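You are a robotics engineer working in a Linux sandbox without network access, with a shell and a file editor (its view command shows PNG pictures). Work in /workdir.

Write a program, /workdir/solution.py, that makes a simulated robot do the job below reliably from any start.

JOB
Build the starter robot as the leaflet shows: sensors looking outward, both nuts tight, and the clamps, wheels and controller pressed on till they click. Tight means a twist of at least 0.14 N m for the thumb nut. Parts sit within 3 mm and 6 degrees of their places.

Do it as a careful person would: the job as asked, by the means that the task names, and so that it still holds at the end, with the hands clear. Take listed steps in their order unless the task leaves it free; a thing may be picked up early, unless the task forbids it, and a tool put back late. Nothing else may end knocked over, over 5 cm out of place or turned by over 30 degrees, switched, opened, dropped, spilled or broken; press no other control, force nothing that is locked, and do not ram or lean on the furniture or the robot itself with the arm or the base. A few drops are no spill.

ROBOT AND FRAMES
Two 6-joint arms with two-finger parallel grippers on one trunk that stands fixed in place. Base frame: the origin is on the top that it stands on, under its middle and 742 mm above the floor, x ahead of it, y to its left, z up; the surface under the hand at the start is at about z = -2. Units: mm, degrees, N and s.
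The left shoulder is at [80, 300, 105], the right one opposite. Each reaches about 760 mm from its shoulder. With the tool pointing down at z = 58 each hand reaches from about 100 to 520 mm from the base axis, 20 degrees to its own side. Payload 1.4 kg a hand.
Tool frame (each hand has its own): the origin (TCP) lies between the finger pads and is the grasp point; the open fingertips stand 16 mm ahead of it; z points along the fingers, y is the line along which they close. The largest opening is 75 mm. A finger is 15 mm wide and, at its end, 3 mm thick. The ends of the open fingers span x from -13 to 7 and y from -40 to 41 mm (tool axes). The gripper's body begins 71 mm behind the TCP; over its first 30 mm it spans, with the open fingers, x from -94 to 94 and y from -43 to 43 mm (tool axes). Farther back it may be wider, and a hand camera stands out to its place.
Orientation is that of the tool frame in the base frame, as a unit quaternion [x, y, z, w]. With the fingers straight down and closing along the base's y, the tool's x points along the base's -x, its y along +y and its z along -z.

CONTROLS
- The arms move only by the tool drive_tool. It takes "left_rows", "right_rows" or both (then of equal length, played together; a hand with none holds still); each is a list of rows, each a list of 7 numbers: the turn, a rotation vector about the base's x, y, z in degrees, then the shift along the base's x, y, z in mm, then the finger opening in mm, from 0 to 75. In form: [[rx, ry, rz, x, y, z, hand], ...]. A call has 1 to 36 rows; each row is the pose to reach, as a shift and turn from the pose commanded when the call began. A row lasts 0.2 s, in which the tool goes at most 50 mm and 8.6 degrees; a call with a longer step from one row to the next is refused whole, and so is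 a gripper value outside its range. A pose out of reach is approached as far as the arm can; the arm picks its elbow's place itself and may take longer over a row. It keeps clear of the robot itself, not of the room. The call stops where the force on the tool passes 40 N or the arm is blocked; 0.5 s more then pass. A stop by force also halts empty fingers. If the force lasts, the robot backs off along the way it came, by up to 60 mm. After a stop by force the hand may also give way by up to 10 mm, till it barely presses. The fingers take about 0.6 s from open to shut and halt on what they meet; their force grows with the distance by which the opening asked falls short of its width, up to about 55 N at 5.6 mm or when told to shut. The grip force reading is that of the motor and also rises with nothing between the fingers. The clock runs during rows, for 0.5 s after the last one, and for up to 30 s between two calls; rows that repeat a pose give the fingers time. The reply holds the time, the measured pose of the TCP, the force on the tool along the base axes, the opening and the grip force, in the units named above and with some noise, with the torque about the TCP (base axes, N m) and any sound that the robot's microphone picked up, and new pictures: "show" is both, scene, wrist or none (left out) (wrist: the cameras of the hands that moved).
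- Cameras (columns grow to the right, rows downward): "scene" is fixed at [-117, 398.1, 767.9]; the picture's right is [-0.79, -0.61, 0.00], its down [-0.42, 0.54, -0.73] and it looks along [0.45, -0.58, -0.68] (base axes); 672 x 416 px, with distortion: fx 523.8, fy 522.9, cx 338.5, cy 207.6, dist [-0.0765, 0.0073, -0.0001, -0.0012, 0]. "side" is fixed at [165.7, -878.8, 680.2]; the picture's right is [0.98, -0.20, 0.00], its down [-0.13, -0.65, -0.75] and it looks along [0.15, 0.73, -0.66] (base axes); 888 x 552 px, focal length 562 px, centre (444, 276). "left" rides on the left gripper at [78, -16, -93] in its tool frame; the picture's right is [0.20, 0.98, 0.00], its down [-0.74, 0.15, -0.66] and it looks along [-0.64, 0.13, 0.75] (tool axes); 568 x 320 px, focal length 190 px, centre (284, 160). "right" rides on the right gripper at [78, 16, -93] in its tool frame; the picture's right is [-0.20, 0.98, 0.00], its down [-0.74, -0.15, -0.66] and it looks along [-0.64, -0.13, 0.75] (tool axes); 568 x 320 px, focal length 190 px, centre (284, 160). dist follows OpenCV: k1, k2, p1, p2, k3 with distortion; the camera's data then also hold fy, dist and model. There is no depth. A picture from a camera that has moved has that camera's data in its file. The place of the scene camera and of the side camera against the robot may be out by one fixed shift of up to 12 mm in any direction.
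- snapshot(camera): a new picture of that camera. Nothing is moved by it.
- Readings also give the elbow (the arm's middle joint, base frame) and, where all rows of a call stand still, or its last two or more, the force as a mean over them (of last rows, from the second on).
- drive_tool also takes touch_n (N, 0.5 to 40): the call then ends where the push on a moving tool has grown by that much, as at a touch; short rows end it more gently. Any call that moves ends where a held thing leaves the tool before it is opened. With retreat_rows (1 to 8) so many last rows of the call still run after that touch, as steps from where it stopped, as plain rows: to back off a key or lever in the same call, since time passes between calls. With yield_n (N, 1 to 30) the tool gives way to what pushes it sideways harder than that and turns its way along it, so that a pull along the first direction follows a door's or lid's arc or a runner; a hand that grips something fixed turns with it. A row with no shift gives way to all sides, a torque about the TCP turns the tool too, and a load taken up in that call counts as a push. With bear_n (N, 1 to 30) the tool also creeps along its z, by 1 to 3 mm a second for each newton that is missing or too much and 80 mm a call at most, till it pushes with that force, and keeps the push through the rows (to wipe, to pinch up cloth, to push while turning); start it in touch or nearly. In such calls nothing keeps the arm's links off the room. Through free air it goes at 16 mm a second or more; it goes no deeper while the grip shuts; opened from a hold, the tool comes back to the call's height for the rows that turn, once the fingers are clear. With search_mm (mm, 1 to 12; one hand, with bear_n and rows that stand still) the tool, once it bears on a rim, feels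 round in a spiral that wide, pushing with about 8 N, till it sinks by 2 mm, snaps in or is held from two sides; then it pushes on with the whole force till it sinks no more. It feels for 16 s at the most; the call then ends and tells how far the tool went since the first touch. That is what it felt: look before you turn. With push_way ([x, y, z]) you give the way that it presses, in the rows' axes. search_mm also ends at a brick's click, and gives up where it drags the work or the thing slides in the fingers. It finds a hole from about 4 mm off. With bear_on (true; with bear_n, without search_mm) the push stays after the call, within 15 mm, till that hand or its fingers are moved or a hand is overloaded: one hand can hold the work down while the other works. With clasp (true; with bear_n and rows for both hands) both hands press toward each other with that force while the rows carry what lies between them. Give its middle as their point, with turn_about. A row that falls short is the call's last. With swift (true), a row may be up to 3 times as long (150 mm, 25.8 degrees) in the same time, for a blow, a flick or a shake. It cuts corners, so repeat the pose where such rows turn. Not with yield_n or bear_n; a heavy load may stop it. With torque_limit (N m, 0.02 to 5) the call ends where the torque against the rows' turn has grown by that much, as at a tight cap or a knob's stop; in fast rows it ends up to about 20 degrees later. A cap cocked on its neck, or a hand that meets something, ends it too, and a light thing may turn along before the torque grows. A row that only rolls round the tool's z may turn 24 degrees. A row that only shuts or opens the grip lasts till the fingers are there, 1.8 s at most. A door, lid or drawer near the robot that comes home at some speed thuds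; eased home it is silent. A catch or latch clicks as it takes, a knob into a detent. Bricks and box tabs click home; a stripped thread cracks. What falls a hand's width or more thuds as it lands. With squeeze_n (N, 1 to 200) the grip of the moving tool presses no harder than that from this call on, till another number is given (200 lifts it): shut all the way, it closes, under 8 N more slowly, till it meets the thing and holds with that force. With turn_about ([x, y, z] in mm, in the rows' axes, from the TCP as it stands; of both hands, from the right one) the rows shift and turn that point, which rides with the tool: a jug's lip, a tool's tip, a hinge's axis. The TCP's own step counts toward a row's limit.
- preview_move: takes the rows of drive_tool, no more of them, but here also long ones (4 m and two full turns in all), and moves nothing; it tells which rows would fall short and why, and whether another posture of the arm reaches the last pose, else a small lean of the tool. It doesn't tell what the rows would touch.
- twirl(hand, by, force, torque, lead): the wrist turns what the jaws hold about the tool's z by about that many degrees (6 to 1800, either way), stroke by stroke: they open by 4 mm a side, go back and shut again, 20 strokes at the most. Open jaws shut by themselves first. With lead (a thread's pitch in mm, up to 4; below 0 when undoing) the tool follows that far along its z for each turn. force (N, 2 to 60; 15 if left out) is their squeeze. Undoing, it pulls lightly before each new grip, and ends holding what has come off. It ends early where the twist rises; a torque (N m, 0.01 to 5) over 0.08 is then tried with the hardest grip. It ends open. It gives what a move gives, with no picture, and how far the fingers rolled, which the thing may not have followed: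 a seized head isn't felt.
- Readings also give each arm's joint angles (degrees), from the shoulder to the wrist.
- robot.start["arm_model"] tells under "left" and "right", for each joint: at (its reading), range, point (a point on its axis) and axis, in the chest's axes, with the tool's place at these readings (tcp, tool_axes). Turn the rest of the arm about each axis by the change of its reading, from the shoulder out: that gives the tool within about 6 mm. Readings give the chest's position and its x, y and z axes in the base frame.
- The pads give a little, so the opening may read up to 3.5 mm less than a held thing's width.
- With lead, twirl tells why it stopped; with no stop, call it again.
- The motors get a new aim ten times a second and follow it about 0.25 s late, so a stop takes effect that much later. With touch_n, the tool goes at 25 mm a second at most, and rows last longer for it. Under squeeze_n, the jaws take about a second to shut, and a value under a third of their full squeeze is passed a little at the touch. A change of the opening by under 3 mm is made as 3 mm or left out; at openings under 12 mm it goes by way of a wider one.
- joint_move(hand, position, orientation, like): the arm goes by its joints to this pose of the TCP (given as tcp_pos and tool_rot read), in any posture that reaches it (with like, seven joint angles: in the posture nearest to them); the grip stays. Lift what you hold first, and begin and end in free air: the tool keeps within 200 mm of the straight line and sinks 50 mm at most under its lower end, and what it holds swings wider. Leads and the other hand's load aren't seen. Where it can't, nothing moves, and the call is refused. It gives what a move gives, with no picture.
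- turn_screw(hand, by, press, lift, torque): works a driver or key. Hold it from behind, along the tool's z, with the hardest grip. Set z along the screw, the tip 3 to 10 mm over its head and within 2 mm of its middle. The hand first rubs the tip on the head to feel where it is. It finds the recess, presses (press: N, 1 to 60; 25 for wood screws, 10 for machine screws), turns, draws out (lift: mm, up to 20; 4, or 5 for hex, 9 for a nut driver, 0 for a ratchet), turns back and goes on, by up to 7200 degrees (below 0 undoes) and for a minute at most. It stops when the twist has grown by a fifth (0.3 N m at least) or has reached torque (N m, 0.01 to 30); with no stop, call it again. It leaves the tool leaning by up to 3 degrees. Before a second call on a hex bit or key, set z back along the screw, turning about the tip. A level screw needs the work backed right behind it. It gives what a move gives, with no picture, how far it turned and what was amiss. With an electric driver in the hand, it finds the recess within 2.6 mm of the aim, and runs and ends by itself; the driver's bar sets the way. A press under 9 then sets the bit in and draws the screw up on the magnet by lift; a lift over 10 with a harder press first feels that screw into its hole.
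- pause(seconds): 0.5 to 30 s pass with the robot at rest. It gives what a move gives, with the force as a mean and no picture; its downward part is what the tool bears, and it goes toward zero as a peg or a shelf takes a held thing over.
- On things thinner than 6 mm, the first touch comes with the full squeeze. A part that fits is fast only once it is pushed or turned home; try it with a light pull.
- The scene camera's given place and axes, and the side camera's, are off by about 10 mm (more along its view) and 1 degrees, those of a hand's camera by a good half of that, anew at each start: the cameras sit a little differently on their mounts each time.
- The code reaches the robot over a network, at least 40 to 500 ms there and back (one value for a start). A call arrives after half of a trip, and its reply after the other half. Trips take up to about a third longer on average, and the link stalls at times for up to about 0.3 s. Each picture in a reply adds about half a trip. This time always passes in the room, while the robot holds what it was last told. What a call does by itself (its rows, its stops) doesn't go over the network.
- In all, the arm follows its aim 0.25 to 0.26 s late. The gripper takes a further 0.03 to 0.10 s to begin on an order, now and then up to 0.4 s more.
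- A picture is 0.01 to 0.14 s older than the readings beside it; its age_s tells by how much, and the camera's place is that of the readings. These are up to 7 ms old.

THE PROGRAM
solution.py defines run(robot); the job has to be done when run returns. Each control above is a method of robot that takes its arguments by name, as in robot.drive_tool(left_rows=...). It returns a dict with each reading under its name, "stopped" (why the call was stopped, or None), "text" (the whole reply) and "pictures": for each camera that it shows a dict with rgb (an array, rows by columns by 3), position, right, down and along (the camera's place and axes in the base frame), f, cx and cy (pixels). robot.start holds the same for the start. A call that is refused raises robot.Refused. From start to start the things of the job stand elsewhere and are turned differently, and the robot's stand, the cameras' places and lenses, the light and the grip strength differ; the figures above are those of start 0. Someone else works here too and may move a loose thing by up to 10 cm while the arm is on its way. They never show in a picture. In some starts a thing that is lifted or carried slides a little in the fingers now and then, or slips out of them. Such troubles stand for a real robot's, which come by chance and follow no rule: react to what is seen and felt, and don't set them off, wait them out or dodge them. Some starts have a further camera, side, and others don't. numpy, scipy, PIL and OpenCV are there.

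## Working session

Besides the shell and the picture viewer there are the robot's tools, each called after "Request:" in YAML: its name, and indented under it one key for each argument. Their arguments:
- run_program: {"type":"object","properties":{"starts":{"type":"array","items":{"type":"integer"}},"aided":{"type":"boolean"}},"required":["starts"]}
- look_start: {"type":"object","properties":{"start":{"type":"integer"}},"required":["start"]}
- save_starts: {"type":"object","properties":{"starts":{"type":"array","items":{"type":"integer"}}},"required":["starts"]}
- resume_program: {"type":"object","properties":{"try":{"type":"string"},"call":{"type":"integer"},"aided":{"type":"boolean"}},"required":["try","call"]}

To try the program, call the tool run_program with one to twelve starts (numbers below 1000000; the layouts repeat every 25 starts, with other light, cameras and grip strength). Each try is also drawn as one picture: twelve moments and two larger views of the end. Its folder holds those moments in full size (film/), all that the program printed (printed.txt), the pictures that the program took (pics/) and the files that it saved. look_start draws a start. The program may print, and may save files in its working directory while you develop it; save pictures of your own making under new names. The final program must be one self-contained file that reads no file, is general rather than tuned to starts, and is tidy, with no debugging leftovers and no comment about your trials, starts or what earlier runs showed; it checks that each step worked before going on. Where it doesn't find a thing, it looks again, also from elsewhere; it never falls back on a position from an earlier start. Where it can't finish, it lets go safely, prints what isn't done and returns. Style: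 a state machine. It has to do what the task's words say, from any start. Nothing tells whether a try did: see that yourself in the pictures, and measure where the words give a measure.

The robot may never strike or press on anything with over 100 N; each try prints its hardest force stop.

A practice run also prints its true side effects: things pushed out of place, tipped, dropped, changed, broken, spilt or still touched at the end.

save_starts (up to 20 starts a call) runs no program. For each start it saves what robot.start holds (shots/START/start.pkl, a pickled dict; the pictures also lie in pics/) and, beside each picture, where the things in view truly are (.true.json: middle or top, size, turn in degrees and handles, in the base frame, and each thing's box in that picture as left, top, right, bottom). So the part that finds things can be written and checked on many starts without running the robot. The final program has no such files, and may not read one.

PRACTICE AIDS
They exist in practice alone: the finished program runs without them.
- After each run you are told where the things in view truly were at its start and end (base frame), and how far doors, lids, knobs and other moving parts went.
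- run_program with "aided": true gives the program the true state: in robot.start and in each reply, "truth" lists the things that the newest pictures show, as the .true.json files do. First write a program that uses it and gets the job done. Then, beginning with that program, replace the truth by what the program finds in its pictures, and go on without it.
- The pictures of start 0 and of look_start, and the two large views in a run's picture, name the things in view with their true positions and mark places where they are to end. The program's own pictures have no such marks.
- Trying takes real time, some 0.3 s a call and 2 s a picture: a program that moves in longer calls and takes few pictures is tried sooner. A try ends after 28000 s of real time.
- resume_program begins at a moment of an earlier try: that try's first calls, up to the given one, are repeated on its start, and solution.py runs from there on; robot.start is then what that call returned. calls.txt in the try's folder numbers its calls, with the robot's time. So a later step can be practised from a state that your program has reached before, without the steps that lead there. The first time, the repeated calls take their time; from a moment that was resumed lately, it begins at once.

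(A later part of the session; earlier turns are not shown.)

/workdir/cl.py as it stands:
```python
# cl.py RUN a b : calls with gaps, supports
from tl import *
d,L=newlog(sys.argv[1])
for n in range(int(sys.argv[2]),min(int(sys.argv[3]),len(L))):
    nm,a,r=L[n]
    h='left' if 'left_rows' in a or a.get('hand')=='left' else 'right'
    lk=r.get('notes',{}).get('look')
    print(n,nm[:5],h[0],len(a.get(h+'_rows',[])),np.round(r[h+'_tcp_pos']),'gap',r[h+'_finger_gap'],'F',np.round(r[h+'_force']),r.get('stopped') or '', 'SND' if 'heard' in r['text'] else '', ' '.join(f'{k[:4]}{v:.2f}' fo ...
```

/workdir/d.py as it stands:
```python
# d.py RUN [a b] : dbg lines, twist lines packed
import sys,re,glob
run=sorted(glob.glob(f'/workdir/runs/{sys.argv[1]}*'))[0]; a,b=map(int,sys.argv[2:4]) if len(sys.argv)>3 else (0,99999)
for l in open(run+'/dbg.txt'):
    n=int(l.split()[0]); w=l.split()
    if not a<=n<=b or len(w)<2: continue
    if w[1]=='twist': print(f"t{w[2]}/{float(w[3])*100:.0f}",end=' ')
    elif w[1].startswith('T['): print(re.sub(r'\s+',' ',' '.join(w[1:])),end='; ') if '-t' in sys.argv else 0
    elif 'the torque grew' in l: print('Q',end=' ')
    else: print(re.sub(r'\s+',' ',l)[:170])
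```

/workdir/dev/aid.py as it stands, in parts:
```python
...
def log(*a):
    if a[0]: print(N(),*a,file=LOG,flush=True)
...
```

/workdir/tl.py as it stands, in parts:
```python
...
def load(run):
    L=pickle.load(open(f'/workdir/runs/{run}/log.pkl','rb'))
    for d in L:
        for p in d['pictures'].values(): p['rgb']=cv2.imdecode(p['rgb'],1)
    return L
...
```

```bash
cd /workdir; python3 d.py 048_start74 90 111 | cut -c1-200 | head -30; echo; python3 d.py 048_start56 0 2000 | grep -n -i battery | cut -c1-200 | head; echo;  python3 d.py 048_start52 0 2000 | grep -i -E "sensor" | cut -c1-200 | head -20
```

```text
92 above [ 0.1 -0.2 0. 1.3 0.4 13.8] T[423, -188, 18]-3/0 [ 3 0 13]/90 
93 in [ 0.1 -0.5 0.2 2.1 0.2 9.4] [-0.7 -0.6 -0.1] T[423, -188, 18]-3/0 [ 4 -1 8]/90 
94 in [ 0.1 -0.4 0.2 1.8 0.3 8.7] [-0.5 0.1 0.4] T[423, -188, 18]-3/0 [ 3 -1 8]/90 
96 wiggled [-0. -0.2 0.1 3.6 -2.2 6.7] [-3.6 -0.5 -1.5] T[423, -188, 18]-3/0 [ 5 -2 6]/90 
97 in [ 0.1 -0.7 0.3 2.5 -0.2 5.5] [0.5 0.7 1.3] T[423, -188, 18]-4/0 [ 4 -1 5]/90 
98 in [ 0.1 -0.7 0. 1.2 0.1 5.5] [1.5 0.1 0.7] T[423, -189, 18]-4/0 [3 1 5]/90 
102 wiggled [ 0.3 -1.1 0.1 -4.6 -0.5 4.5] [1.2 0.2 1. ] T[421, -189, 18]-3/0 [-1 -1 4]/89 
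103 in [ 0. -0.4 0.2 -1.5 0.2 4.1] [-4.1 -1.7 -0.5] T[422, -189, 18]-4/0 [0 1 4]/90 
105 pushed [-0.1 0.3 0.1 -1.8 0.2 0.7] 15 T[421, -189, 19]-3/0 [ 0 0 -1]/90 
107 release 3.0 -1.4 
109 TROUBLE ValueError('not enough values to unpack (expected 3, got 1)') [('deliver', 2587), ('fit', 2351), ('release', 2102), ('work_loose', 2109)] 
111 TROUBLE ValueError('not enough values to unpack (expected 3, got 1)') [('choose', 2815), ('choose', 2560), ('plan', 2015), ('pose', 1036)] 
111 TROUBLE ValueError('not enough values to unpack (expected 3, got 1)') [('choose', 2815), ('choose', 2560), ('plan', 2015), ('pose', 1036)] 
111 TROUBLE ValueError('not enough values to unpack (expected 3, got 1)') [('choose', 2815), ('choose', 2560), ('plan', 2015), ('pose', 1036)] 
111 TROUBLE ValueError('not enough values to unpack (expected 3, got 1)') [('choose', 2815), ('choose', 2560), ('plan', 2015), ('pose', 1036)] 
111 TROUBLE ValueError('not enough values to unpack (expected 3, got 1)') [('choose', 2815), ('choose', 2560), ('plan', 2015), ('pose', 1036)] 
111 TROUBLE ValueError('not enough values to unpack (expected 3, got 1)') [('choose', 2815), ('choose', 2560), ('plan', 2015), ('pose', 1036)] 

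96:311 plan battery 3 left [374.2 393.4] [340.5 -64.3] [-11, -11] 
103:334 fitted battery True -0.9 0.79 T[354, -82, 22]-178/0 [ 0 0 -2]/0 

362 plan sensor 0 right [ 418.2 -429.3] [371.4 -56.3] [0, 0] 
388 fitted sensor True 1.8 0.31 T[333, -110, 22]137/0 [ 1 10 -6]/49 
388 plan sensor 13 right [ 261.1 -296.8] [ 385. -250.] [0, 0] 
408 plan sensor 0 right [ 384.1 -253.8] [319. -61.5] [0, 0] 
474 fitted sensor True 0.7 0.72 T[327, -122, 22]138/0 [-1 0 0]/2 
474 TROUBLE Unhandy('no hand can take the sensor') [('choose', 2815), ('choose', 2560), ('plan', 2027)] 
474 drag sensor [ 284.7 -160.8 14.9] 0 28.295605394771997 [ 0.3 0.3 -0.9] 28 
475 TROUBLE Lost('the sensor is not where it was') [('draw_near', 2624), ('drag', 2175), ('straddle', 2064), ('watch', 2054)] 
486 plan sensor 67 right [ 260.9 -176.6] [ 385. -236.2] [-22, -22] 
506 looking after sensor 
507 plan sensor 25 right [ 382.4 -249.4] [ 285. -425.] [-33, 34] 
527 plan sensor 2 right [ 287.4 -422.5] [ 359.4 -118.2] [0, 0] 
570 fitted sensor True 1.6 0.58 T[292, -135, 22]137/0 [0 0 0]/6 
```

```bash
cd /workdir; cat src/l_fastening.py; sed -n 1,169p src/f_kit.py
```

```text
# ------------------------------------------------------------------ making parts fast

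SNUG_TWIST, TIGHT_TWIST, THREAD = 0.11, 0.26, 6.05 * 360


class Fastener(Handler):
    def squeeze_on(self, wheel):
        """Presses a wheel home between its hub and the back of its motor."""
        motor = min((thing for thing in self.fitted if thing.kind is KINDS["motor"]), key=lambda thing: length(apart(thing.offset, wheel.offset)[3:]))
        stance = self.stance_at(AXLE_ENDS, self.pose(motor))
        arm = stance.arm
        self.straddle(self.chassis, stance, motor.offset)
        for force in (20, 35, 55):
            if not self.clicked:
                self.touch_look(arm, arm.grip(0, squeeze_n=force, show="wrist"))
                log("  squeezed", force, arm.gap, truth(self, wheel))
        width = arm.gap + 1
        self.release(arm, width)
        self.inspect(arm, wheel)
        if width < 46 and not wheel.home:
            raise Lost(wheel)

    def press_on(self, thing):
        """Presses a part from above with the shut fingertips till it clicks, or once if it has no catch."""
        top = shift(*carry(thing.offset, thing.kind.solid.middle)[:2], carry(thing.offset, thing.kind.solid.corners)[:, 2].max())
        stance, force = self.stance_at(FINGERTIPS, self.pose(self.chassis) @ top), 24
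        arm = stance.arm
        self.straddle(self.chassis, stance, top)
        lag = arm.lag
        for _ in range(3 if thing.seat.hold else 1):
            if not self.clicked:
                force = self.press(arm, thing.seat, lag, force)
                log("  pressed", round(force), to_step(inv(self.pose(self.chassis) @ top) @ arm.tool @ shift(z=16))[3:] + (0, 0, thing.proud), truth(self, thing))
        self.inspect(arm, thing)

    def press_again(self, thing):
        """Takes hold of a part that stands proud of its seat and presses it in."""
        stance = self.stance_at(thing.kind, self.pose(thing), thing)
        arm = stance.arm
        self.straddle(self.chassis, stance, between(thing.seat.pose, thing.offset, 0.7))
        lag = arm.lag
        arm.grip(0, squeeze_n=45)
        self.press(arm, thing.seat, lag, 0.9 * HARDEST if thing.seat.snug else 12)
        self.release(arm, stance.grasp.pinch.width)
        self.inspect(arm, thing)

    def bracing(self, helper, nut):
        """The stance in which the helper holds the chassis down and leaves the most room over the nut, or None."""
        middle, worker = self.middle(nut), self.other(helper)
        forearm = np.linspace(middle[:2], BASE[worker.hand][:2], 8)
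        stations = [Station(self, BRACE, self.pose(self.chassis) @ spot, self.obstacles()) for spot in BRACE_SPOTS]
        for station in stations:
            hull = (station.tools[..., :3, :3] @ HAND_POINTS[::3].T + station.tools[..., :3, 3:]).swapaxes(-1, -2) - middle
            near = np.hypot(length(hull[..., :2]), 3 * np.maximum(45 - hull[..., 2], 0)).min(-1)
            wrist = length((station.tools @ WRIST)[..., None, :2] - forearm).min(-1)
            crowding = np.maximum(125 - near, 0) / 2 + np.maximum(210 - wrist, 0) / 3
            station.surcharge([crowding if arm is helper else np.inf for arm in self.arms])
        return best_stance(stations)

    def nut_tool(self, nut, angle):
        return self.pose(self.chassis) @ nut.seat.pose @ turn(z=-angle) @ ON_THREAD.tool

    def stroke(self, brace, nut):
        """The longest run of angles through which the hand that does not brace can turn the nut."""
        arm, obstacles, gap = self.other(brace.arm), self.obstacles(nut), ON_THREAD.pinch.gap
        links = link_points(brace.arm.hand, brace.arm.joints_for(brace.tool))[:-6, None]

        def clear_of_helper(tool):
            return (self.clearance(arm, tool, gap, [(HAND, brace.tool)]) > 12 and
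                    length(link_points(arm.hand, arm.joints_for(tool))[:-6] - links).min() > 120)

        def free(tool):
            return (joint_room(arm.joints_for(tool)) > 6 and self.clearance(arm, tool, gap, obstacles) > -1 and
                    clear_of_helper(tool) and clear_of_helper(tool @ shift(z=-HOVER)))

        marks = "".join("x" if free(self.nut_tool(nut, angle)) else "-" for angle in range(0, 360, 8))
        return 8 * np.arange(*max(re.finditer("x*", 2 * marks), key=lambda run: len(run[0])).span())

    def twist(self, arm, nut, angles):
        """Turns a nut through one stroke, in ever smaller steps as it comes down and grows tight, and lets go."""
        lag, angle, twists = arm.lag, angles[0], [0]
        arm.grip(0, squeeze_n=200)
        if abs(arm.gap - ON_THREAD.pinch.width) > 4:
            arm.grip(ON_THREAD.pinch.gap)
            raise Lost(nut) if self.setbacks else Trouble("the fingers missed the nut")
        while angle < angles[-1] and not nut.home:
            step = min(3 if nut.twist > SNUG_TWIST else max(THREAD - 150 - nut.screwed, 16), angles[-1] - angle)
            postures = [arm.joints_for(self.nut_tool(nut, mark)) for mark in np.linspace(angle, angle + step, int(step / 8.1) + 2)]
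            arm.send([joints + lag + arm.strain(joints, self.middle(nut), (0, 0, -2)) for joints in postures])
            angle, nut.screwed, nut.twist = angle + step, nut.screwed + step, max(arm.torque[2], nut.twist - 0.02)
            twists.append(arm.torque[2])
            nut.home = np.mean(twists[-2:]) > TIGHT_TWIST
        log("  twist", len(twists) - 1, np.mean(twists[-2:]))
        arm.send([arm.joints + lag], ON_THREAD.pinch.gap)

    def turn_back(self, arm, nut, angles):
        """Lifts the open fingers off a nut, turns them back to the start of their stroke and sets them on again."""
        over = shift(z=-15)
        marks = [arm.joints_for(arm.tool @ over)] + [arm.joints_for(self.nut_tool(nut, angle) @ over) for angle in angles[::-1]]
        marks = [joints for joints in marks[:-1] if joints[5] <= marks[0][5]] + marks[-1:]
        postures = arm.line(arm.tool @ over, 5) + [joints for pair in zip(marks, marks[1:]) for joints in postures_between(arm.hand, *pair, 48)]
        if self.touch_look(arm, arm.send(np.add(postures + marks[-1:], arm.free_lag), show="wrist"))[self.chassis] < 0.8 * SEEN:
            raise Trouble("the chassis gave way")
        arm.settle(self.nut_tool(nut, angles[0]) @ over, 4)
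        arm.settle(self.nut_tool(nut, angles[0]), 2)
        log("    ", truth(self, nut))

    def screw_down(self, nut):
        """Turns a nut down stroke by stroke till it is tight, while the other hand holds the chassis."""
        braces = filter(None, (self.bracing(arm, nut) for arm in self.arms))
        brace, angles = max(((brace, self.stroke(brace, nut)) for brace in braces), key=lambda way: len(way[1]), default=(None, []))
        log("brace", brace and (brace.arm.hand, round(brace.cost)), 8 * len(angles))
        if len(angles) < (12 if awkwardness(self.pose(self.chassis)) > 3 and self.slides < 2 else 5):
            raise Awkward("the two hands have no room at the nut")
        helper, arm = brace.arm, self.other(brace.arm)
        self.straddle(self.chassis, brace, inv(self.pose(self.chassis)) @ brace.station.pose)
        lag, helper.busy = helper.lag, True
        helper.ease(lag + helper.strain(helper.joints, carry(helper.tool, (0, 0, 16)), (0, 0, -18)))
        self.world.loosen(self.chassis.place, 2)
        self.straddle(self.chassis, Stance(None, arm, ON_THREAD, turn(z=-angles[0]), ON_THREAD.pinch.gap), nut.seat.pose)
        braced, most = helper.tool, max(nut.screwed, THREAD) + 360
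        self.twist(arm, nut, angles)
        while not nut.home and nut.screwed < most and length(apart(braced, helper.tool)[3:]) < 12:
            self.turn_back(arm, nut, angles)
            self.twist(arm, nut, angles)
        self.touch_look(arm, self.withdraw(arm))
        helper.ease(lag)
        self.touch_look(helper, self.withdraw(helper))
        helper.busy = False


# ------------------------------------------------------------------ the kit: how its parts lie, are held and go together

PAD = 10.0


@dataclass(eq=False)
class Pinch:
    """Where the pads take a part: they close along the frame's y from so much room, and their tips keep over the floor."""
    frame: np.ndarray
    width: float
    cost: float = 0.0
    room: float = 14.0
    floor: float = 2.6

    @property
    def gap(self):
        return self.width + self.room


@dataclass(eq=False)
class Grasp:
    """A pinch and the tool's pose for it, in the part's frame."""
    pinch: Pinch
    tool: np.ndarray


@dataclass(eq=False)
class Kind:
    name: str
    count: int
    solid: Solid
    colours: list = field(default_factory=list)
    pinches: list = field(default_factory=list)
    twins: list = field(default_factory=lambda: [SAME])
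    falls: list = field(default_factory=list)
    leans: dict = field(default_factory=lambda: {0: 0})
    easy_tilt: float = 20.0

    def __post_init__(self):
        self.about_turn, self.overturn = (shift(*self.solid.middle) @ half @ shift(*-self.solid.middle) for half in (turn(z=180), turn(x=180)))
        self.skeleton = self.solid.skeleton(3 if self.solid.radius < 100 else self.solid.radius / 12)
        self.rests = [SAME] + [shift(*-carry(fall, self.solid.middle)[:2], -carry(fall, self.solid.corners)[:, 2].min()) @ fall
                               for fall in self.falls]
        self.grasps = [Grasp(pinch, pinch.frame @ turn(z=flip) @ turn(y=tilt) @ DOWN @ shift(z=-PAD))
                       for pinch in self.pinches for flip in (0, 180) for tilt in np.arange(-180, 180, 11.25)]

    def stands(self):
        """The rests in which the part may be put down, each with the leans from which it tips back into it."""
        axes = [pinch.frame[:3, 1] for pinch in self.pinches]
        return [(self.rests[index], {tuple(angle * axis) for angle in np.arange(-lean, lean + 1, 11.25) for axis in axes})
                for index, lean in self.leans.items()]

    def turned(self, pose):
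        """By how many degrees a pose in the part's frame differs from the nearest of its twins."""
        return np.arccos(np.clip(max(np.trace(pose @ twin) for twin in self.twins) / 2 - 1, -1, 1)) / RAD

    def period(self, rest):
        """The turn on the table after which a part that rests like this looks the same."""
        return 360 / sum((rest @ twin @ inv(rest))[2, 2] > 0.999 for twin in self.twins)


@dataclass(eq=False)
class Seat:
    """A part's pose on the chassis, and how far out of it, along way, it may land on rims and begins to bind.
    What holds it, the wall that guides it in, the slant of a push on it, and the least and most presses that it gets."""
    kind: Kind
    pose: np.ndarray
    rims: tuple
    snug: float = 0.0
    hold: str = ""
    way: tuple = (0, 0, 1)
    wall: tuple = (0, 0, 0)
    slant: float = 0.0
    presses: tuple = (0, 4)

    @property
    def entry(self):
        return self.rims[0]

    @property
    def foot(self):
        """Where a push on the part passes into the chassis."""
        return np.r_[np.median(carry(self.pose, self.kind.skeleton), 0)[:2], carry(self.pose, self.kind.solid.corners)[:, 2].min() + 4]

    @property
    def push(self):
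        """The way to push on the part: at the chassis' edge it slants inward, so as not to tip it."""
        return np.r_[-self.slant * unit(self.foot[:2]), -1]

    @property
    def short(self):
        """How far short of its seat the part is brought, if it is made fast in a step of its own."""
        return self.snug * (self.hold in ("hooks", "shaft", "thread"))


@dataclass(eq=False)
class Thing:
    """A thing rides at offset on a place of the world, or in the tool of the arm that holds it."""
    kind: Kind
    place: np.ndarray
    offset: np.ndarray
    seat: Seat = None
    belief: float = 0.0
    lead: float = 0.0
    home: bool = False
    screwed: float = 0.0
    twist: float = 0.0
    tries: int = 0

    @property
    def proud(self):
        """How far it stands out of its seat."""
        return apart(self.seat.pose, self.offset)[3:] @ self.seat.way

    @property
    def sure(self):
        """Whether enough views agree that it is there, and on the way it lies."""
        return self.belief >= 1.5 and self.lead >= 0.2


def spins(axis, count, height=0.0):
    return [shift(z=height) @ turn(**{axis: 360 * index / count}) @ shift(z=-height) for index in range(count)]


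ACROSS = turn(z=90)
KINDS = {kind.name: kind for kind in (
    Kind("chassis", 1, CHASSIS, [BLUE], [Pinch(shift(0, POSTS[0][1], PLATE + 23) @ ACROSS, 57, room=18)]),
    Kind("motor", 2, MOTOR, [BRASS, BRONZE], [Pinch(shift(z=15), 16), Pinch(shift(z=17) @ ACROSS, 36.3, 16, floor=11)], spins("x", 4, 8)),
    Kind("clamp", 2, CLAMP, [ORANGE], [Pinch(shift(-4, 0, 6.9) @ turn(y=-90), 23), Pinch(shift(-10.8, 0, 6.9) @ turn(y=-90) @ ACROSS, 13.8)],
         spins("x", 2, 6.9), [turn(y=90), turn(y=-90), turn(x=90)], {0: 11.25, 1: 22.5, 2: 0, 3: 0}),
    Kind("wheel", 2, WHEEL, [BLACK], [Pinch(shift(z=24), 40), Pinch(shift(z=38) @ ACROSS, 12, 30)], spins("x", 24, 24), [SAME, turn(y=90), turn(y=-90)],
         {1: 11.25, 2: 0, 3: 0}),
    Kind("battery", 1, BATTERY, [YELLOW], [Pinch(shift(z=13.5), 22), Pinch(shift(z=13.5) @ ACROSS, 44, 10), Pinch(shift(z=6) @ ACROSS, 44, 30)],
         spins("z", 2), [turn(x=90), turn(x=180)], {0: 22.5, 1: 11.25}),
    Kind("sensor", 3, SENSOR, [BLACK, GREEN, RED],
         [Pinch(shift(z=20) @ ACROSS, 18), Pinch(shift(0, -5, 23) @ turn(x=3) @ ACROSS, 18, 20), Pinch(shift(z=29), 8, 24)],
         falls=[turn(x=-90), turn(x=67), turn(y=90), turn(y=-90)], leans={0: 0, 1: 0, 2: 0, 3: 0, 4: 0}),
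    Kind("spacer", 4, SPACER, [CREAM], [Pinch(shift(z=21), 12)], spins("z", 24), [turn(x=90)], {0: 11.25, 1: 0}),
    Kind("deck", 1, DECK, [JADE], [Pinch(shift(z=21.5) @ ACROSS, 21), Pinch(shift(z=22), 34.8, 24)], falls=[SAME], leans={1: 0}),
    Kind("nut", 2, NUT, [BRASS], [Pinch(shift(z=12.5), 22), Pinch(shift(z=8), 22, 30)], spins("z", 24), [turn(x=180), turn(y=90)], {0: 11.25, 2: 11.25}),
    Kind("controller", 1, CONTROLLER, [NAVY],
         [Pinch(shift(0, -2, 18.8) @ ACROSS, 14, floor=12.6), Pinch(shift(z=12), 38, 10),
          *[Pinch(shift(7 * side, 0, 12) @ turn(y=-7.5 * side), 38, 14) for side in (-1, 1)]],
         falls=[turn(y=180), turn(y=110), turn(y=-110)], leans={0: 22.5, 2: 11.25, 3: 11.25}),
    Kind("strip", 1, STRIP, [WHITE], twins=spins("z", 2)),
    Kind("wheel stand", 2, WHEEL_STAND), Kind("deck stand", 1, DECK_STAND), Kind("leaflet", 1, LEAFLET))}

SIDES = ((1, SAME), (-1, turn(z=180)))
ON_PLATE = shift(z=PLATE)
SEATS = [
    *[Seat(KINDS["motor"], ON_PLATE @ shift(24 * side, AXLE) @ facing, (9.5, 6.8, 5), 2.8, wall=(-side, 0, 0), presses=(0, 2))
      for side, facing in SIDES],
    *[Seat(KINDS["clamp"], ON_PLATE @ shift(24 * side, AXLE, 9.6) @ turn(y=90) @ shift(z=-6.9), (16, 6.8), 4, "hooks") for side, _ in SIDES],
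    *[Seat(KINDS["wheel"], ON_PLATE @ shift(53 * side, AXLE, -16) @ facing, (10,), 3, "shaft", (side, 0, 0)) for side, facing in SIDES],
    Seat(KINDS["battery"], ON_PLATE @ shift(0, -17.5, 1.4), (3,)),
    *[Seat(KINDS["sensor"], ON_PLATE @ slot, (7.9,), 5, slant=0.2, presses=(2, 4)) for slot in SLOTS],
    *[Seat(KINDS["spacer"], ON_PLATE @ shift(x, y), (37, 26) if y > AXLE else (30.7,)) for x, y in POSTS],
    Seat(KINDS["deck"], ON_PLATE @ shift(0, AXLE, 12), (13, 7)),
    *[Seat(KINDS["nut"], ON_PLATE @ shift(x, y, 26), (11.2,), 5.5, "thread") for x, y in POSTS[2:]],
    Seat(KINDS["controller"], ON_PLATE @ shift(0, AXLE + 1.2, 27.8), (6,), 4.5, "click")]
AXLE_ENDS = Kind("axle", 0, MOTOR, pinches=[Pinch(shift(10, 0, 16.2) @ ACROSS, 56, room=8, floor=PLATE + 10.2)])
FINGERTIPS = Kind("top of a part", 0, MOTOR, pinches=[Pinch(shift(z=9), 0, room=0)], twins=spins("z", 12), easy_tilt=2.5)
BRACE = Kind("top of the chassis", 0, MOTOR, pinches=[Pinch(shift(z=11) @ turn(x=lean), 0, room=0) for lean in (0, 32, 50)], twins=spins("z", 18))
RAKE = Kind("far side of a part", 0, MOTOR, twins=spins("z", 36), easy_tilt=38,
            pinches=[Pinch(turn(x=lean) @ shift(y=gap / 2), gap, gap / 6, room=0) for gap in (0, 72) for lean in (16, 30, 44, 56, 66, 76)])
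ON_THREAD = Grasp(Pinch(SAME, 22, room=11), shift(z=14 + PAD) @ DOWN @ shift(1.3))
BRACE_SPOTS = [shift(x, -17, PLATE + height) for x, height in ((-33, 0), (-11, 16.4), (11, 16.4), (33, 0))]
```

```bash
cd /workdir; cat tru.py | head -20; cat > t_rel.py <<'E'
import sys,pickle,numpy as np
run,name=sys.argv[1:3]
L=pickle.load(open(f'runs/{run}/log.pkl','rb'))
last={}
for n,e in enumerate(L):
    T=e[2].get('truth')
    if not T: continue
    c=[t for t in T if t['name']=='robot chassis']
    if not c: continue
    c=c[0]; a=np.radians(c['yaw']); R=np.array([[np.cos(a),np.sin(a),0],[-np.sin(a),np.cos(a),0],[0,0,1]])
    cur=[np.r_[R@(np.array(t['centre'])-c['centre']),t['tilt']] for t in T if name in t['name']]
    cur=[p for p in cur if np.linalg.norm(p[:2])<75]
    for p in cur:
        if not any(np.abs(p-q).max()<2.6 for q in last.values()):
            print(n,e[0],p.round(0)); last[n]=p
E
python3 t_rel.py 048_start56 battery | tail -12
```

```text
# tru.py RUN name call... : true places of things with that name
import sys,pickle,glob
d=sorted(glob.glob(f'/workdir/runs/{sys.argv[1]}*'))[0]; L=pickle.load(open(d+'/log.pkl','rb'))
for n in map(int,sys.argv[3:]):
    k=next(k for k in range(n,-1,-1) if 'truth' in L[k][2])
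    print(k,[([round(x) for x in t['centre']],t['yaw'],t['tilt']) for t in L[k][2]['truth'] if sys.argv[2] in t['name']])
322 drive_tool [ -2. -18.  30.   1.]
323 drive_tool [ -1. -19.   4.   0.]
324 drive_tool [ -1. -19.   1.   0.]
328 drive_tool [  0. -18.  -3.   0.]
950 drive_tool [ 10. -10.   0.   0.]
```

```bash
cd /workdir; python3 d.py 048_start52 362 390 | cut -c1-170 | head -30; python3 d.py 048_start52 408 474 | cut -c1-170 | head -50
```

```text
362 fitted battery True -0.2 0.86 T[353, -91, 22]137/0 [-1 -1 -1]/2 
362 plan sensor 0 right [ 418.2 -429.3] [371.4 -56.3] [0, 0] 
371 picked -0.9 [ 0. -0.8 0.1 0.3 -0.3 -1.2] 
379 above [ 0.1 0. -0.2 -0.3 0.6 12.3] T[353, -91, 22]137/0 [ 0 1 12]/0 
380 in [ 0.2 -0.1 0.1 0.4 1.8 7.4] [0.4 0.9 2.3] T[353, -91, 22]137/0 [0 3 8]/1 
381 in [ 0.1 -0.1 0.2 0.4 1.7 7.2] [-0.1 -1.4 1.5] T[353, -91, 22]137/0 [0 3 8]/1 
383 pushed [ 5.1 -0.4 0.8 -0.3 0.7 -2.3] 15 T[349, -95, 22]137/0 [ 3 15 0]/3 
385 pushed [10.2 -0.6 1.8 -0.1 0.5 -3.4] 20 T[333, -110, 22]137/0 [ 3 14 -1]/8 
387 release 10.0 0.1 
388 fitted sensor True 1.8 0.31 T[333, -110, 22]137/0 [ 1 10 -6]/49 
388 plan sensor 13 right [ 261.1 -296.8] [ 385. -250.] [0, 0] 
408 plan sensor 0 right [ 384.1 -253.8] [319. -61.5] [0, 0] 
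417 picked -0.6 [-0. -0.4 0.1 -0.4 -0. 0.4] 
421 above [ 0.2 0.1 -0.1 -0.2 0.4 9.3] T[333, -110, 22]137/0 [-1 1 10]/1 
422 in [ 0.1 0.1 -0.2 -0.1 1.5 6.6] [0.3 1.2 4. ] T[333, -110, 22]137/0 [-1 2 8]/1 
423 in [ 0.1 0. 0.4 -0.2 1.4 6.3] [0.1 1.2 5.8] T[333, -110, 22]137/0 [-1 2 8]/1 
425 pushed [ 0.5 0.3 1. -0.6 2.6 6.4] 15 T[333, -110, 22]137/0 [-1 3 7]/1 
434 wiggled [ 4.2 0.3 0.9 0.1 -0.1 5.8] [-1.7 -1. 1.7] T[333, -110, 22]137/0 [-1 2 8]/5 
435 in [ 0. 0.5 0.3 -0.5 1.8 6.2] [1.2 1.2 4.5] T[333, -110, 22]137/0 [-2 3 7]/1 
437 pushed [-0. 0.9 1. -0.6 2.8 6.3] 15 T[333, -110, 22]137/0 [-2 4 8]/1 
445 wiggled [3. 1. 0.8 1.7 0.6 6. ] [-0.1 -0.3 0.3] T[333, -110, 22]137/0 [-1 3 8]/4 
446 in [-0. 0.7 0.5 0.2 2.3 6.3] [0.8 1.6 3.6] T[333, -110, 22]137/0 [-1 3 8]/1 
448 pushed [ 0.4 0.8 0.7 -0.3 3.4 6.6] 15 T[333, -111, 22]137/0 [-1 5 8]/1 
455 above [ 0.2 0.1 0.1 -0.2 0.2 11.5] T[333, -111, 22]137/0 [-1 1 12]/1 
456 in [ 0.2 0.2 -0.1 -0.4 0.8 6.5] [0. 0. 1.9] T[333, -111, 22]137/0 [-1 2 8]/1 
457 in [ 0.1 0.2 -0.1 -0.4 0.9 6.3] [ 0.4 -0.2 2.9] T[333, -111, 22]137/0 [-1 2 7]/1 
459 pushed [-0.1 0.5 0.2 -1.2 3.3 6.6] 15 T[333, -111, 22]137/0 [-2 4 8]/1 
466 wiggled [ 2.4 0.4 0.2 2.7 -0.9 4.9] [-0.8 -1.8 -0.2] T[333, -111, 22]137/0 [0 1 6]/3 
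467 in [-0.4 0.3 -0.2 1. -0.9 3.6] [1. 1.6 3.3] T[333, -111, 22]137/0 [0 1 5]/1 
469 pushed [ 1.9 0.8 -0.4 1.1 -1.2 -1.3] 15 T[327, -122, 22]137/0 [1 0 0]/2 
471 pushed [ 1.7 1.2 -0.3 1.2 -1.2 -1.7] 20 T[327, -122, 22]138/0 [-1 0 0]/2 
473 release 8.0 0.4 
474 fitted sensor True 0.7 0.72 T[327, -122, 22]138/0 [-1 0 0]/2 
474 TROUBLE Unhandy('no hand can take the sensor') [('choose', 2815), ('choose', 2560), ('plan', 2027)] 
474 drag sensor [ 284.7 -160.8 14.9] 0 28.295605394771997 [ 0.3 0.3 -0.9] 28 
```

```bash
cd /workdir; python3 d.py 048_start56 935 1006 | cut -c1-150 | head -40; python3 tru.py 048_start56 battery 940 946 948 949 950 951 952 953 954;  python3 cl.py 048_start56 946 955 | cut -c1-220
```

```text
t8/28 950 plan controller 15 left [287.3 383. ] [210. 0.] [0, 0] 
960 picked -0.8 [-0. -0.6 0.1 0.1 -0.1 0.2] 
965 set 0.3 
967 release 10.0 -0.3 
969 looking after controller 
972 plan controller 2 right [209.5 0.6] [ 337.9 -104.6] [0, 0] 
982 picked -0.8 [ 0.1 -0.3 -0.1 0.3 -0.2 0.4] 
983 TROUBLE Lost('the chassis is not where it was') [('deliver', 2587), ('fit', 2342), ('watch', 2054)] 
987 plan controller 4 right [346.5 -11.3] [339.8 -71.4] [0] 
991 above [-0.1 0.3 0.2 0.1 -0.3 9.5] T[354, -43, 22]180/0 - 
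992 in [-0.2 0.4 0.2 0.1 -1.1 5.8] [0.7 1. 1.7] T[354, -43, 22]180/0 - 
993 in [-0.2 0.5 0.2 0.2 -0.8 5.5] [-0.5 0.7 3.3] T[354, -43, 22]180/0 - 
995 pushed [-0.4 0.3 0.3 0.2 -0.4 2.9] 15 T[354, -43, 22]180/0 - 
1000 wiggled [ 1.2 -1. -0.1 -2. -0.6 3. ] [-4.3 -3.7 -0.3] T[355, -42, 22]180/0 - 
1001 > heard: snap 
1002 pushed [ 1.2 -1.4 -0.1 0.2 -0.7 0.1] 20 T[356, -42, 22]180/0 - 
1004 release 10.0 0.2 
1005 fitted controller True 0.8 0.56 T[356, -42, 22]180/0 - 
940 [([350, -60, 17], -179.0, 0)]
946 [([350, -59, 17], -179.0, 0)]
948 [([350, -59, 17], -179.0, 0)]
949 [([350, -59, 17], -179.0, 0)]
950 [([344, -33, 22], -179.0, 0)]
951 [([344, -33, 22], -179.0, 0)]
952 [([344, -32, 22], -179.0, 0)]
953 [([344, -32, 22], -179.0, 0)]
954 [([344, -32, 22], -179.0, 0)]
946 drive r 2 [ 319. -119.   61.] gap 20.2 F [ 0. -1.  4.]   
947 drive r 1 [ 318. -120.   59.] gap 33.2 F [-0. -1. -0.]   
948 drive r 7 [ 319. -120.  102.] gap 33.2 F [-0.  0. -0.]   chas0.60
949 drive l 11 [359. -65.  36.] gap 0.0 F [2. 0. 2.]   
950 drive l 7 [368. -26.  43.] gap 0.0 F [ 0.  1. -0.]   chas0.14
951 drive r 11 [ 192. -300.  109.] gap 33.2 F [ 0.  0. -0.]   
952 drive l 25 [301. 385.  83.] gap 28.0 F [-0.  0. -0.]   cont0.63
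953 drive l 4 [300. 387.  58.] gap 28.0 F [0. 0. 0.]   cont0.61
954 drive l 3 [301. 387.  50.] gap 28.0 F [-0.  0.  1.]   
```

```bash
cd /workdir; cat runs/04[3-8]_*/dbg.txt | grep " fitted " | python3 -c "
import sys,collections,numpy as np
D=collections.defaultdict(list)
for l in sys.stdin:
    p=l.split(); D[p[2],p[3]].append(float(p[5]))
for k,v in sorted(D.items()): print(k,len(v),np.sort(v)[:9],np.median(v))
"
```

```text
('battery', 'True') 39 [0.73 0.73 0.74 0.78 0.79 0.79 0.8  0.8  0.81] 0.86
('clamp', 'False') 87 [0.48 0.51 0.53 0.54 0.55 0.56 0.58 0.59 0.59] 0.69
('clamp', 'True') 83 [0.47 0.48 0.5  0.51 0.55 0.55 0.55 0.55 0.55] 0.67
('controller', 'True') 21 [0.33 0.35 0.46 0.47 0.48 0.48 0.52 0.52 0.56] 0.58
('deck', 'False') 1 [0.59] 0.59
('deck', 'True') 30 [0.38 0.39 0.39 0.42 0.43 0.44 0.45 0.46 0.46] 0.51
('motor', 'False') 5 [0.54 0.54 0.56 0.56 0.56] 0.56
('motor', 'True') 94 [0.37 0.4  0.42 0.45 0.45 0.45 0.46 0.46 0.46] 0.54
('nut', 'False') 57 [0.41 0.43 0.47 0.47 0.47 0.48 0.49 0.5  0.5 ] 0.57
('sensor', 'False') 2 [0.41 0.6 ] 0.505
('sensor', 'True') 111 [0.31 0.41 0.42 0.42 0.43 0.46 0.47 0.47 0.47] 0.57
('spacer', 'False') 11 [0.18 0.27 0.47 0.49 0.5  0.5  0.52 0.54 0.56] 0.5
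('spacer', 'True') 135 [0.23 0.35 0.35 0.36 0.38 0.39 0.39 0.4  0.41] 0.6
('wheel', 'False') 78 [0.46 0.47 0.48 0.5  0.52 0.52 0.53 0.54 0.55] 0.71
('wheel', 'True') 78 [0.28 0.41 0.46 0.47 0.48 0.48 0.48 0.49 0.49] 0.635
```

```bash
cd /workdir; python3 d.py 048_start56 780 950 | grep -E "brace|TROUB|plan" | cut -c1-150; python3 cl.py 048_start56 780 950 | grep "drive l" | cut -c1-120; python3 - <<'E'
import pickle,numpy as np
from scipy.spatial.transform import Rotation as R
L=pickle.load(open('/workdir/runs/048_start56/log.pkl','rb'))
for n in (900,948,949,950):
    r=L[n][2]; print(n,r['left_tcp_pos'],R.from_quat(r['left_tool_rot']).as_matrix().T.round(2).tolist(),r['left_force'],r['clock'],[ (t['centre'],t['tilt']) for t in r.get('truth',[]) if 'chassis' in t['name']])
print(np.round(L[950][1]['left_rows'],1))
print(L[950][2]['text'][-400:])
E
cat vf.py | head -20
```

```text
t1/3 t1/2 t1/2 t1/3 t1/0 t1/2 t1/2 t1/3 t1/2 t1/2 t1/2 t1/2 t1/2 t1/2 t1/2 t1/2 t1/2 t1/-0 t1/0 t1/-2 t1/2 t1/3 t1/2 t1/3 t1/4 t4/1 t4/2 t4/15 t8/28 9
949 drive l 11 [359. -65.  36.] gap 0.0 F [2. 0. 2.]   
900 [357.4, -63.8, 31.0] [[-0.75, 0.52, -0.41], [0.61, 0.31, -0.72], [-0.25, -0.79, -0.56]] [2.4, 1.0, 17.5] 1850.8 [([352.0, -77.0, 22.0], 0)]
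948 [356.8, -63.3, 31.2] [[-0.75, 0.52, -0.41], [0.61, 0.32, -0.72], [-0.25, -0.79, -0.56]] [0.3, 0.0, 17.1] 1923.9 [([351.0, -77.0, 22.0], 0)]
949 [358.9, -65.1, 35.9] [[-0.75, 0.51, -0.41], [0.61, 0.31, -0.73], [-0.25, -0.8, -0.54]] [1.6, 0.0, 1.8] 1927.0 [([351.0, -77.0, 22.0], 0)]
950 [367.9, -26.4, 43.4] [[-0.76, 0.53, -0.38], [0.6, 0.33, -0.73], [-0.26, -0.78, -0.57]] [0.5, 0.6, -0.3] 1929.0 [([354.0, -43.0, 22.0], 0)]
[[ 0.1  0.1 -0.1  2.   6.2  3.8  0. ]
 [ 0.2  0.1 -0.1  4.2 12.4  7.5  0. ]
 [ 0.3  0.1 -0.2  6.4 18.5 11.3  0. ]
 [ 0.4  0.1 -0.2  8.7 24.7 15.1  0. ]
 [ 0.5  0.1 -0.3 10.9 30.8 18.8  0. ]
 [ 0.6  0.1 -0.3 13.1 36.9 22.6  0. ]
 [ 0.6  0.1 -0.3 13.1 36.9 22.6  0. ]]
409, 0.912, 0.005, 0.014]
right_force: [0.4, -0.1, -0.2]
right_torque: [-0.01, -0.01, 0.04]
right_finger_gap: 33.2
right_gripper_force: 0.1
right_joint angles: [27.5, 10.1, 0.0, 98.6, 69.9, 90.9, 75.7]
right_elbow: [118.9, -268.9, 365.0]
left joints allow a turn about the tool's z of: [110.0, -130.0]
chest position: [0.2, -0.0, 105.0]
chest axes: [[1.0, 0.0, 0.0], [0.0, 1.0, 0.0], [0.0, 0.0, 1.0]]
# vf.py scale radius RUN:call... : crop between the fingers
from tl import *
s,r=float(sys.argv[1]),int(sys.argv[2]); ims=[]
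for a in sys.argv[3:]:
    run,n=a.split(':'); n=int(n); d,L=newlog(run); h=[h for h in HANDS if h in L[n][2]['pictures']][0]
    p=getpic(d,L,n,h); lk=L[n][2]['notes']['look']; tcp=carry(inv(lk[2]),(0,0,25))
    c=min([carry(T,KINDS[k].solid.middle) for k,T,_ in lk[3]],key=lambda c:length(c-tcp)); px=Picture(p).project(c)
    im=crop(p['rgb'],px,r,s); cv2.putText(im,a,(2,12),0,.4,(0,0,255)); ims.append(im)
k=max(1,int(1100/(2*r*s))); ims+=[ims[0]*0]*(-len(ims)%k if len(ims)>k else 0)
cv2.imwrite('/tmp/m.png',np.vstack([np.hstack(ims[i:i+k]) for i in range(0,len(ims),k)]))
```

```bash
cd /workdir; python3 cl.py 048_start52 378 389 | cut -c1-150; python3 cl.py 048_start62 650 700 | cut -c1-150 | head -24; python3 d.py 048_start62 640 700 | cut -c1-150 | head; python3 vf.py 1.2 150 048_start52:383 048_start62:662 048_start62:669
```

```text
378 drive r 2 [385. -34.  53.] gap 17.1 F [ 1. -0. -0.]   deck0.59 chas0.62 nut0.60 spac0.69 sens0.65
379 drive r 2 [386. -35.  52.] gap 17.1 F [-1. -1. -1.]   deck0.59 chas0.61 nut0.52 spac0.62 sens0.72
380 drive r 6 [384. -36.  48.] gap 17.1 F [0. 1. 2.]   deck0.57 chas0.60 nut0.56 spac0.68 sens0.67
381 drive r 4 [385. -36.  47.] gap 17.1 F [-0. -1.  2.]   deck0.57 chas0.60 nut0.55 spac0.68 sens0.67
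382 drive r 8 [369. -48.  33.] gap 17.1 F [1. 3. 9.]   
383 drive r 5 [369. -47.  36.] gap 17.1 F [1. 1. 2.]   deck0.58 chas0.26 nut0.60 spac0.65 sens0.47
384 drive r 8 [354. -60.  29.] gap 17.1 F [ 2.  2. 15.]   
385 drive r 6 [354. -61.  33.] gap 17.1 F [-0.  0.  2.]   deck0.59 chas0.28 nut0.57 spac0.67 sens0.51
386 drive r 1 [354. -61.  34.] gap 17.1 F [1. 0. 1.]   
387 drive r 1 [353. -61.  32.] gap 28.1 F [ 0. -1. -0.]   
388 drive r 7 [370. -46.  77.] gap 28.1 F [-1. -2. -0.]   deck0.58 chas0.43 nut0.59 spac0.68 sens0.31
650 drive l 3 [304. 368.  55.] gap 34.8 F [0. 1. 1.]   deck0.52
651 drive l 4 [304. 369.  44.] gap 34.8 F [-1. -0.  0.]   
652 drive l 4 [304. 368.  34.] gap 34.8 F [ 0.  1. -0.]   deck0.52
653 drive l 4 [306. 367.  23.] gap 34.8 F [-0.  0.  1.]   
654 drive l 1 [306. 368.  23.] gap 34.8 F [ 1. -0.  0.]   
655 drive l 1 [305. 368.  23.] gap 34.8 F [1. 0. 2.]   
656 drive l 1 [304. 367.  23.] gap 34.8 F [2. 1. 0.]   
657 drive l 1 [303. 367.  23.] gap 26.0 F [1. 1. 0.]   deck0.50
658 drive l 1 [303. 368.  23.] gap 20.0 F [2. 0. 1.]   
659 drive l 3 [302. 368.  36.] gap 20.0 F [ 1. -0. -1.]   
660 drive l 3 [301. 367.  71.] gap 20.0 F [ 0.  1. -1.]   deck0.51
661 drive l 24 [328.  63.  94.] gap 20.0 F [-0.  0. -1.]   chas0.32 nut0.00 deck0.32
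662 drive l 5 [328.  62.  72.] gap 20.0 F [-2.  2. -0.]   chas0.30 nut0.60 deck0.32
663 joint l 0 [328.  63.  72.] gap 20.0 F [-0.  1. -0.]   
664 drive l 2 [328.  63.  84.] gap 20.0 F [ 1. -2.  0.]   
665 drive l 21 [189. 335. 109.] gap 20.0 F [-0. -1.  0.]   
666 drive r 22 [312. 117. 106.] gap 14.8 F [-0. -1.  0.]   
667 drive r 16 [ 192. -298.  108.] gap 14.8 F [2. 0. 1.]   
668 drive l 22 [324.  64.  90.] gap 20.0 F [-0.  0. -0.]   nut0.46 deck0.32 chas0.33
669 drive l 5 [329.  60.  72.] gap 20.0 F [ 0. -0. -0.]   nut0.59 deck0.32 chas0.25
670 joint l 0 [329.  61.  72.] gap 20.0 F [-0.  0. -0.]   
671 drive l 2 [329.  62.  85.] gap 20.0 F [-3.  2. -2.]   
672 drive l 21 [189. 333. 107.] gap 20.0 F [ 0. -1.  0.]   
673 drive r 18 [313. 118. 106.] gap 14.8 F [-1. -1. -1.]   
640 in [-0.4 0.2 0.1 0.4 -1.1 6.1] [0.9 1.2 0.8] T[342, 90, 18]156/0 [0 1 6]/1 
641 in [-0.7 0.3 0. -0.1 -1.2 1.5] [-0.2 -0.5 0.8] T[342, 90, 18]156/0 [-1 0 1]/1 
642 in [-0.4 0.3 0.1 0.3 -1.3 -0.6] [-0.4 0.8 2.2] T[342, 90, 18]157/0 [ 0 0 -1]/1 
643 in [-0.4 0.3 -0. 0.2 -1.4 -0.8] [0. 0.2 3.9] T[342, 90, 18]157/0 [ 0 0 -1]/1 
645 pushed [-0.2 0.5 0.4 0.2 -1.3 -0.5] 6 T[342, 90, 18]157/0 [ 0 0 -1]/1 
647 release 5.0 -0.1 
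648 fitted spacer True -0.1 0.62 T[342, 90, 18]157/0 [ 0 0 -1]/0 
648 plan deck 0 left [298.3 371.8] [330.8 69.7] [0, 0] 
660 picked -1.0 [-0. -0. 0.1 -1.6 -0.1 0.7] 
662 TROUBLE Lost('the chassis is not where it was') [('deliver', 2587), ('fit', 2345), ('line_up', 2239), ('watch', 2054)] 
```

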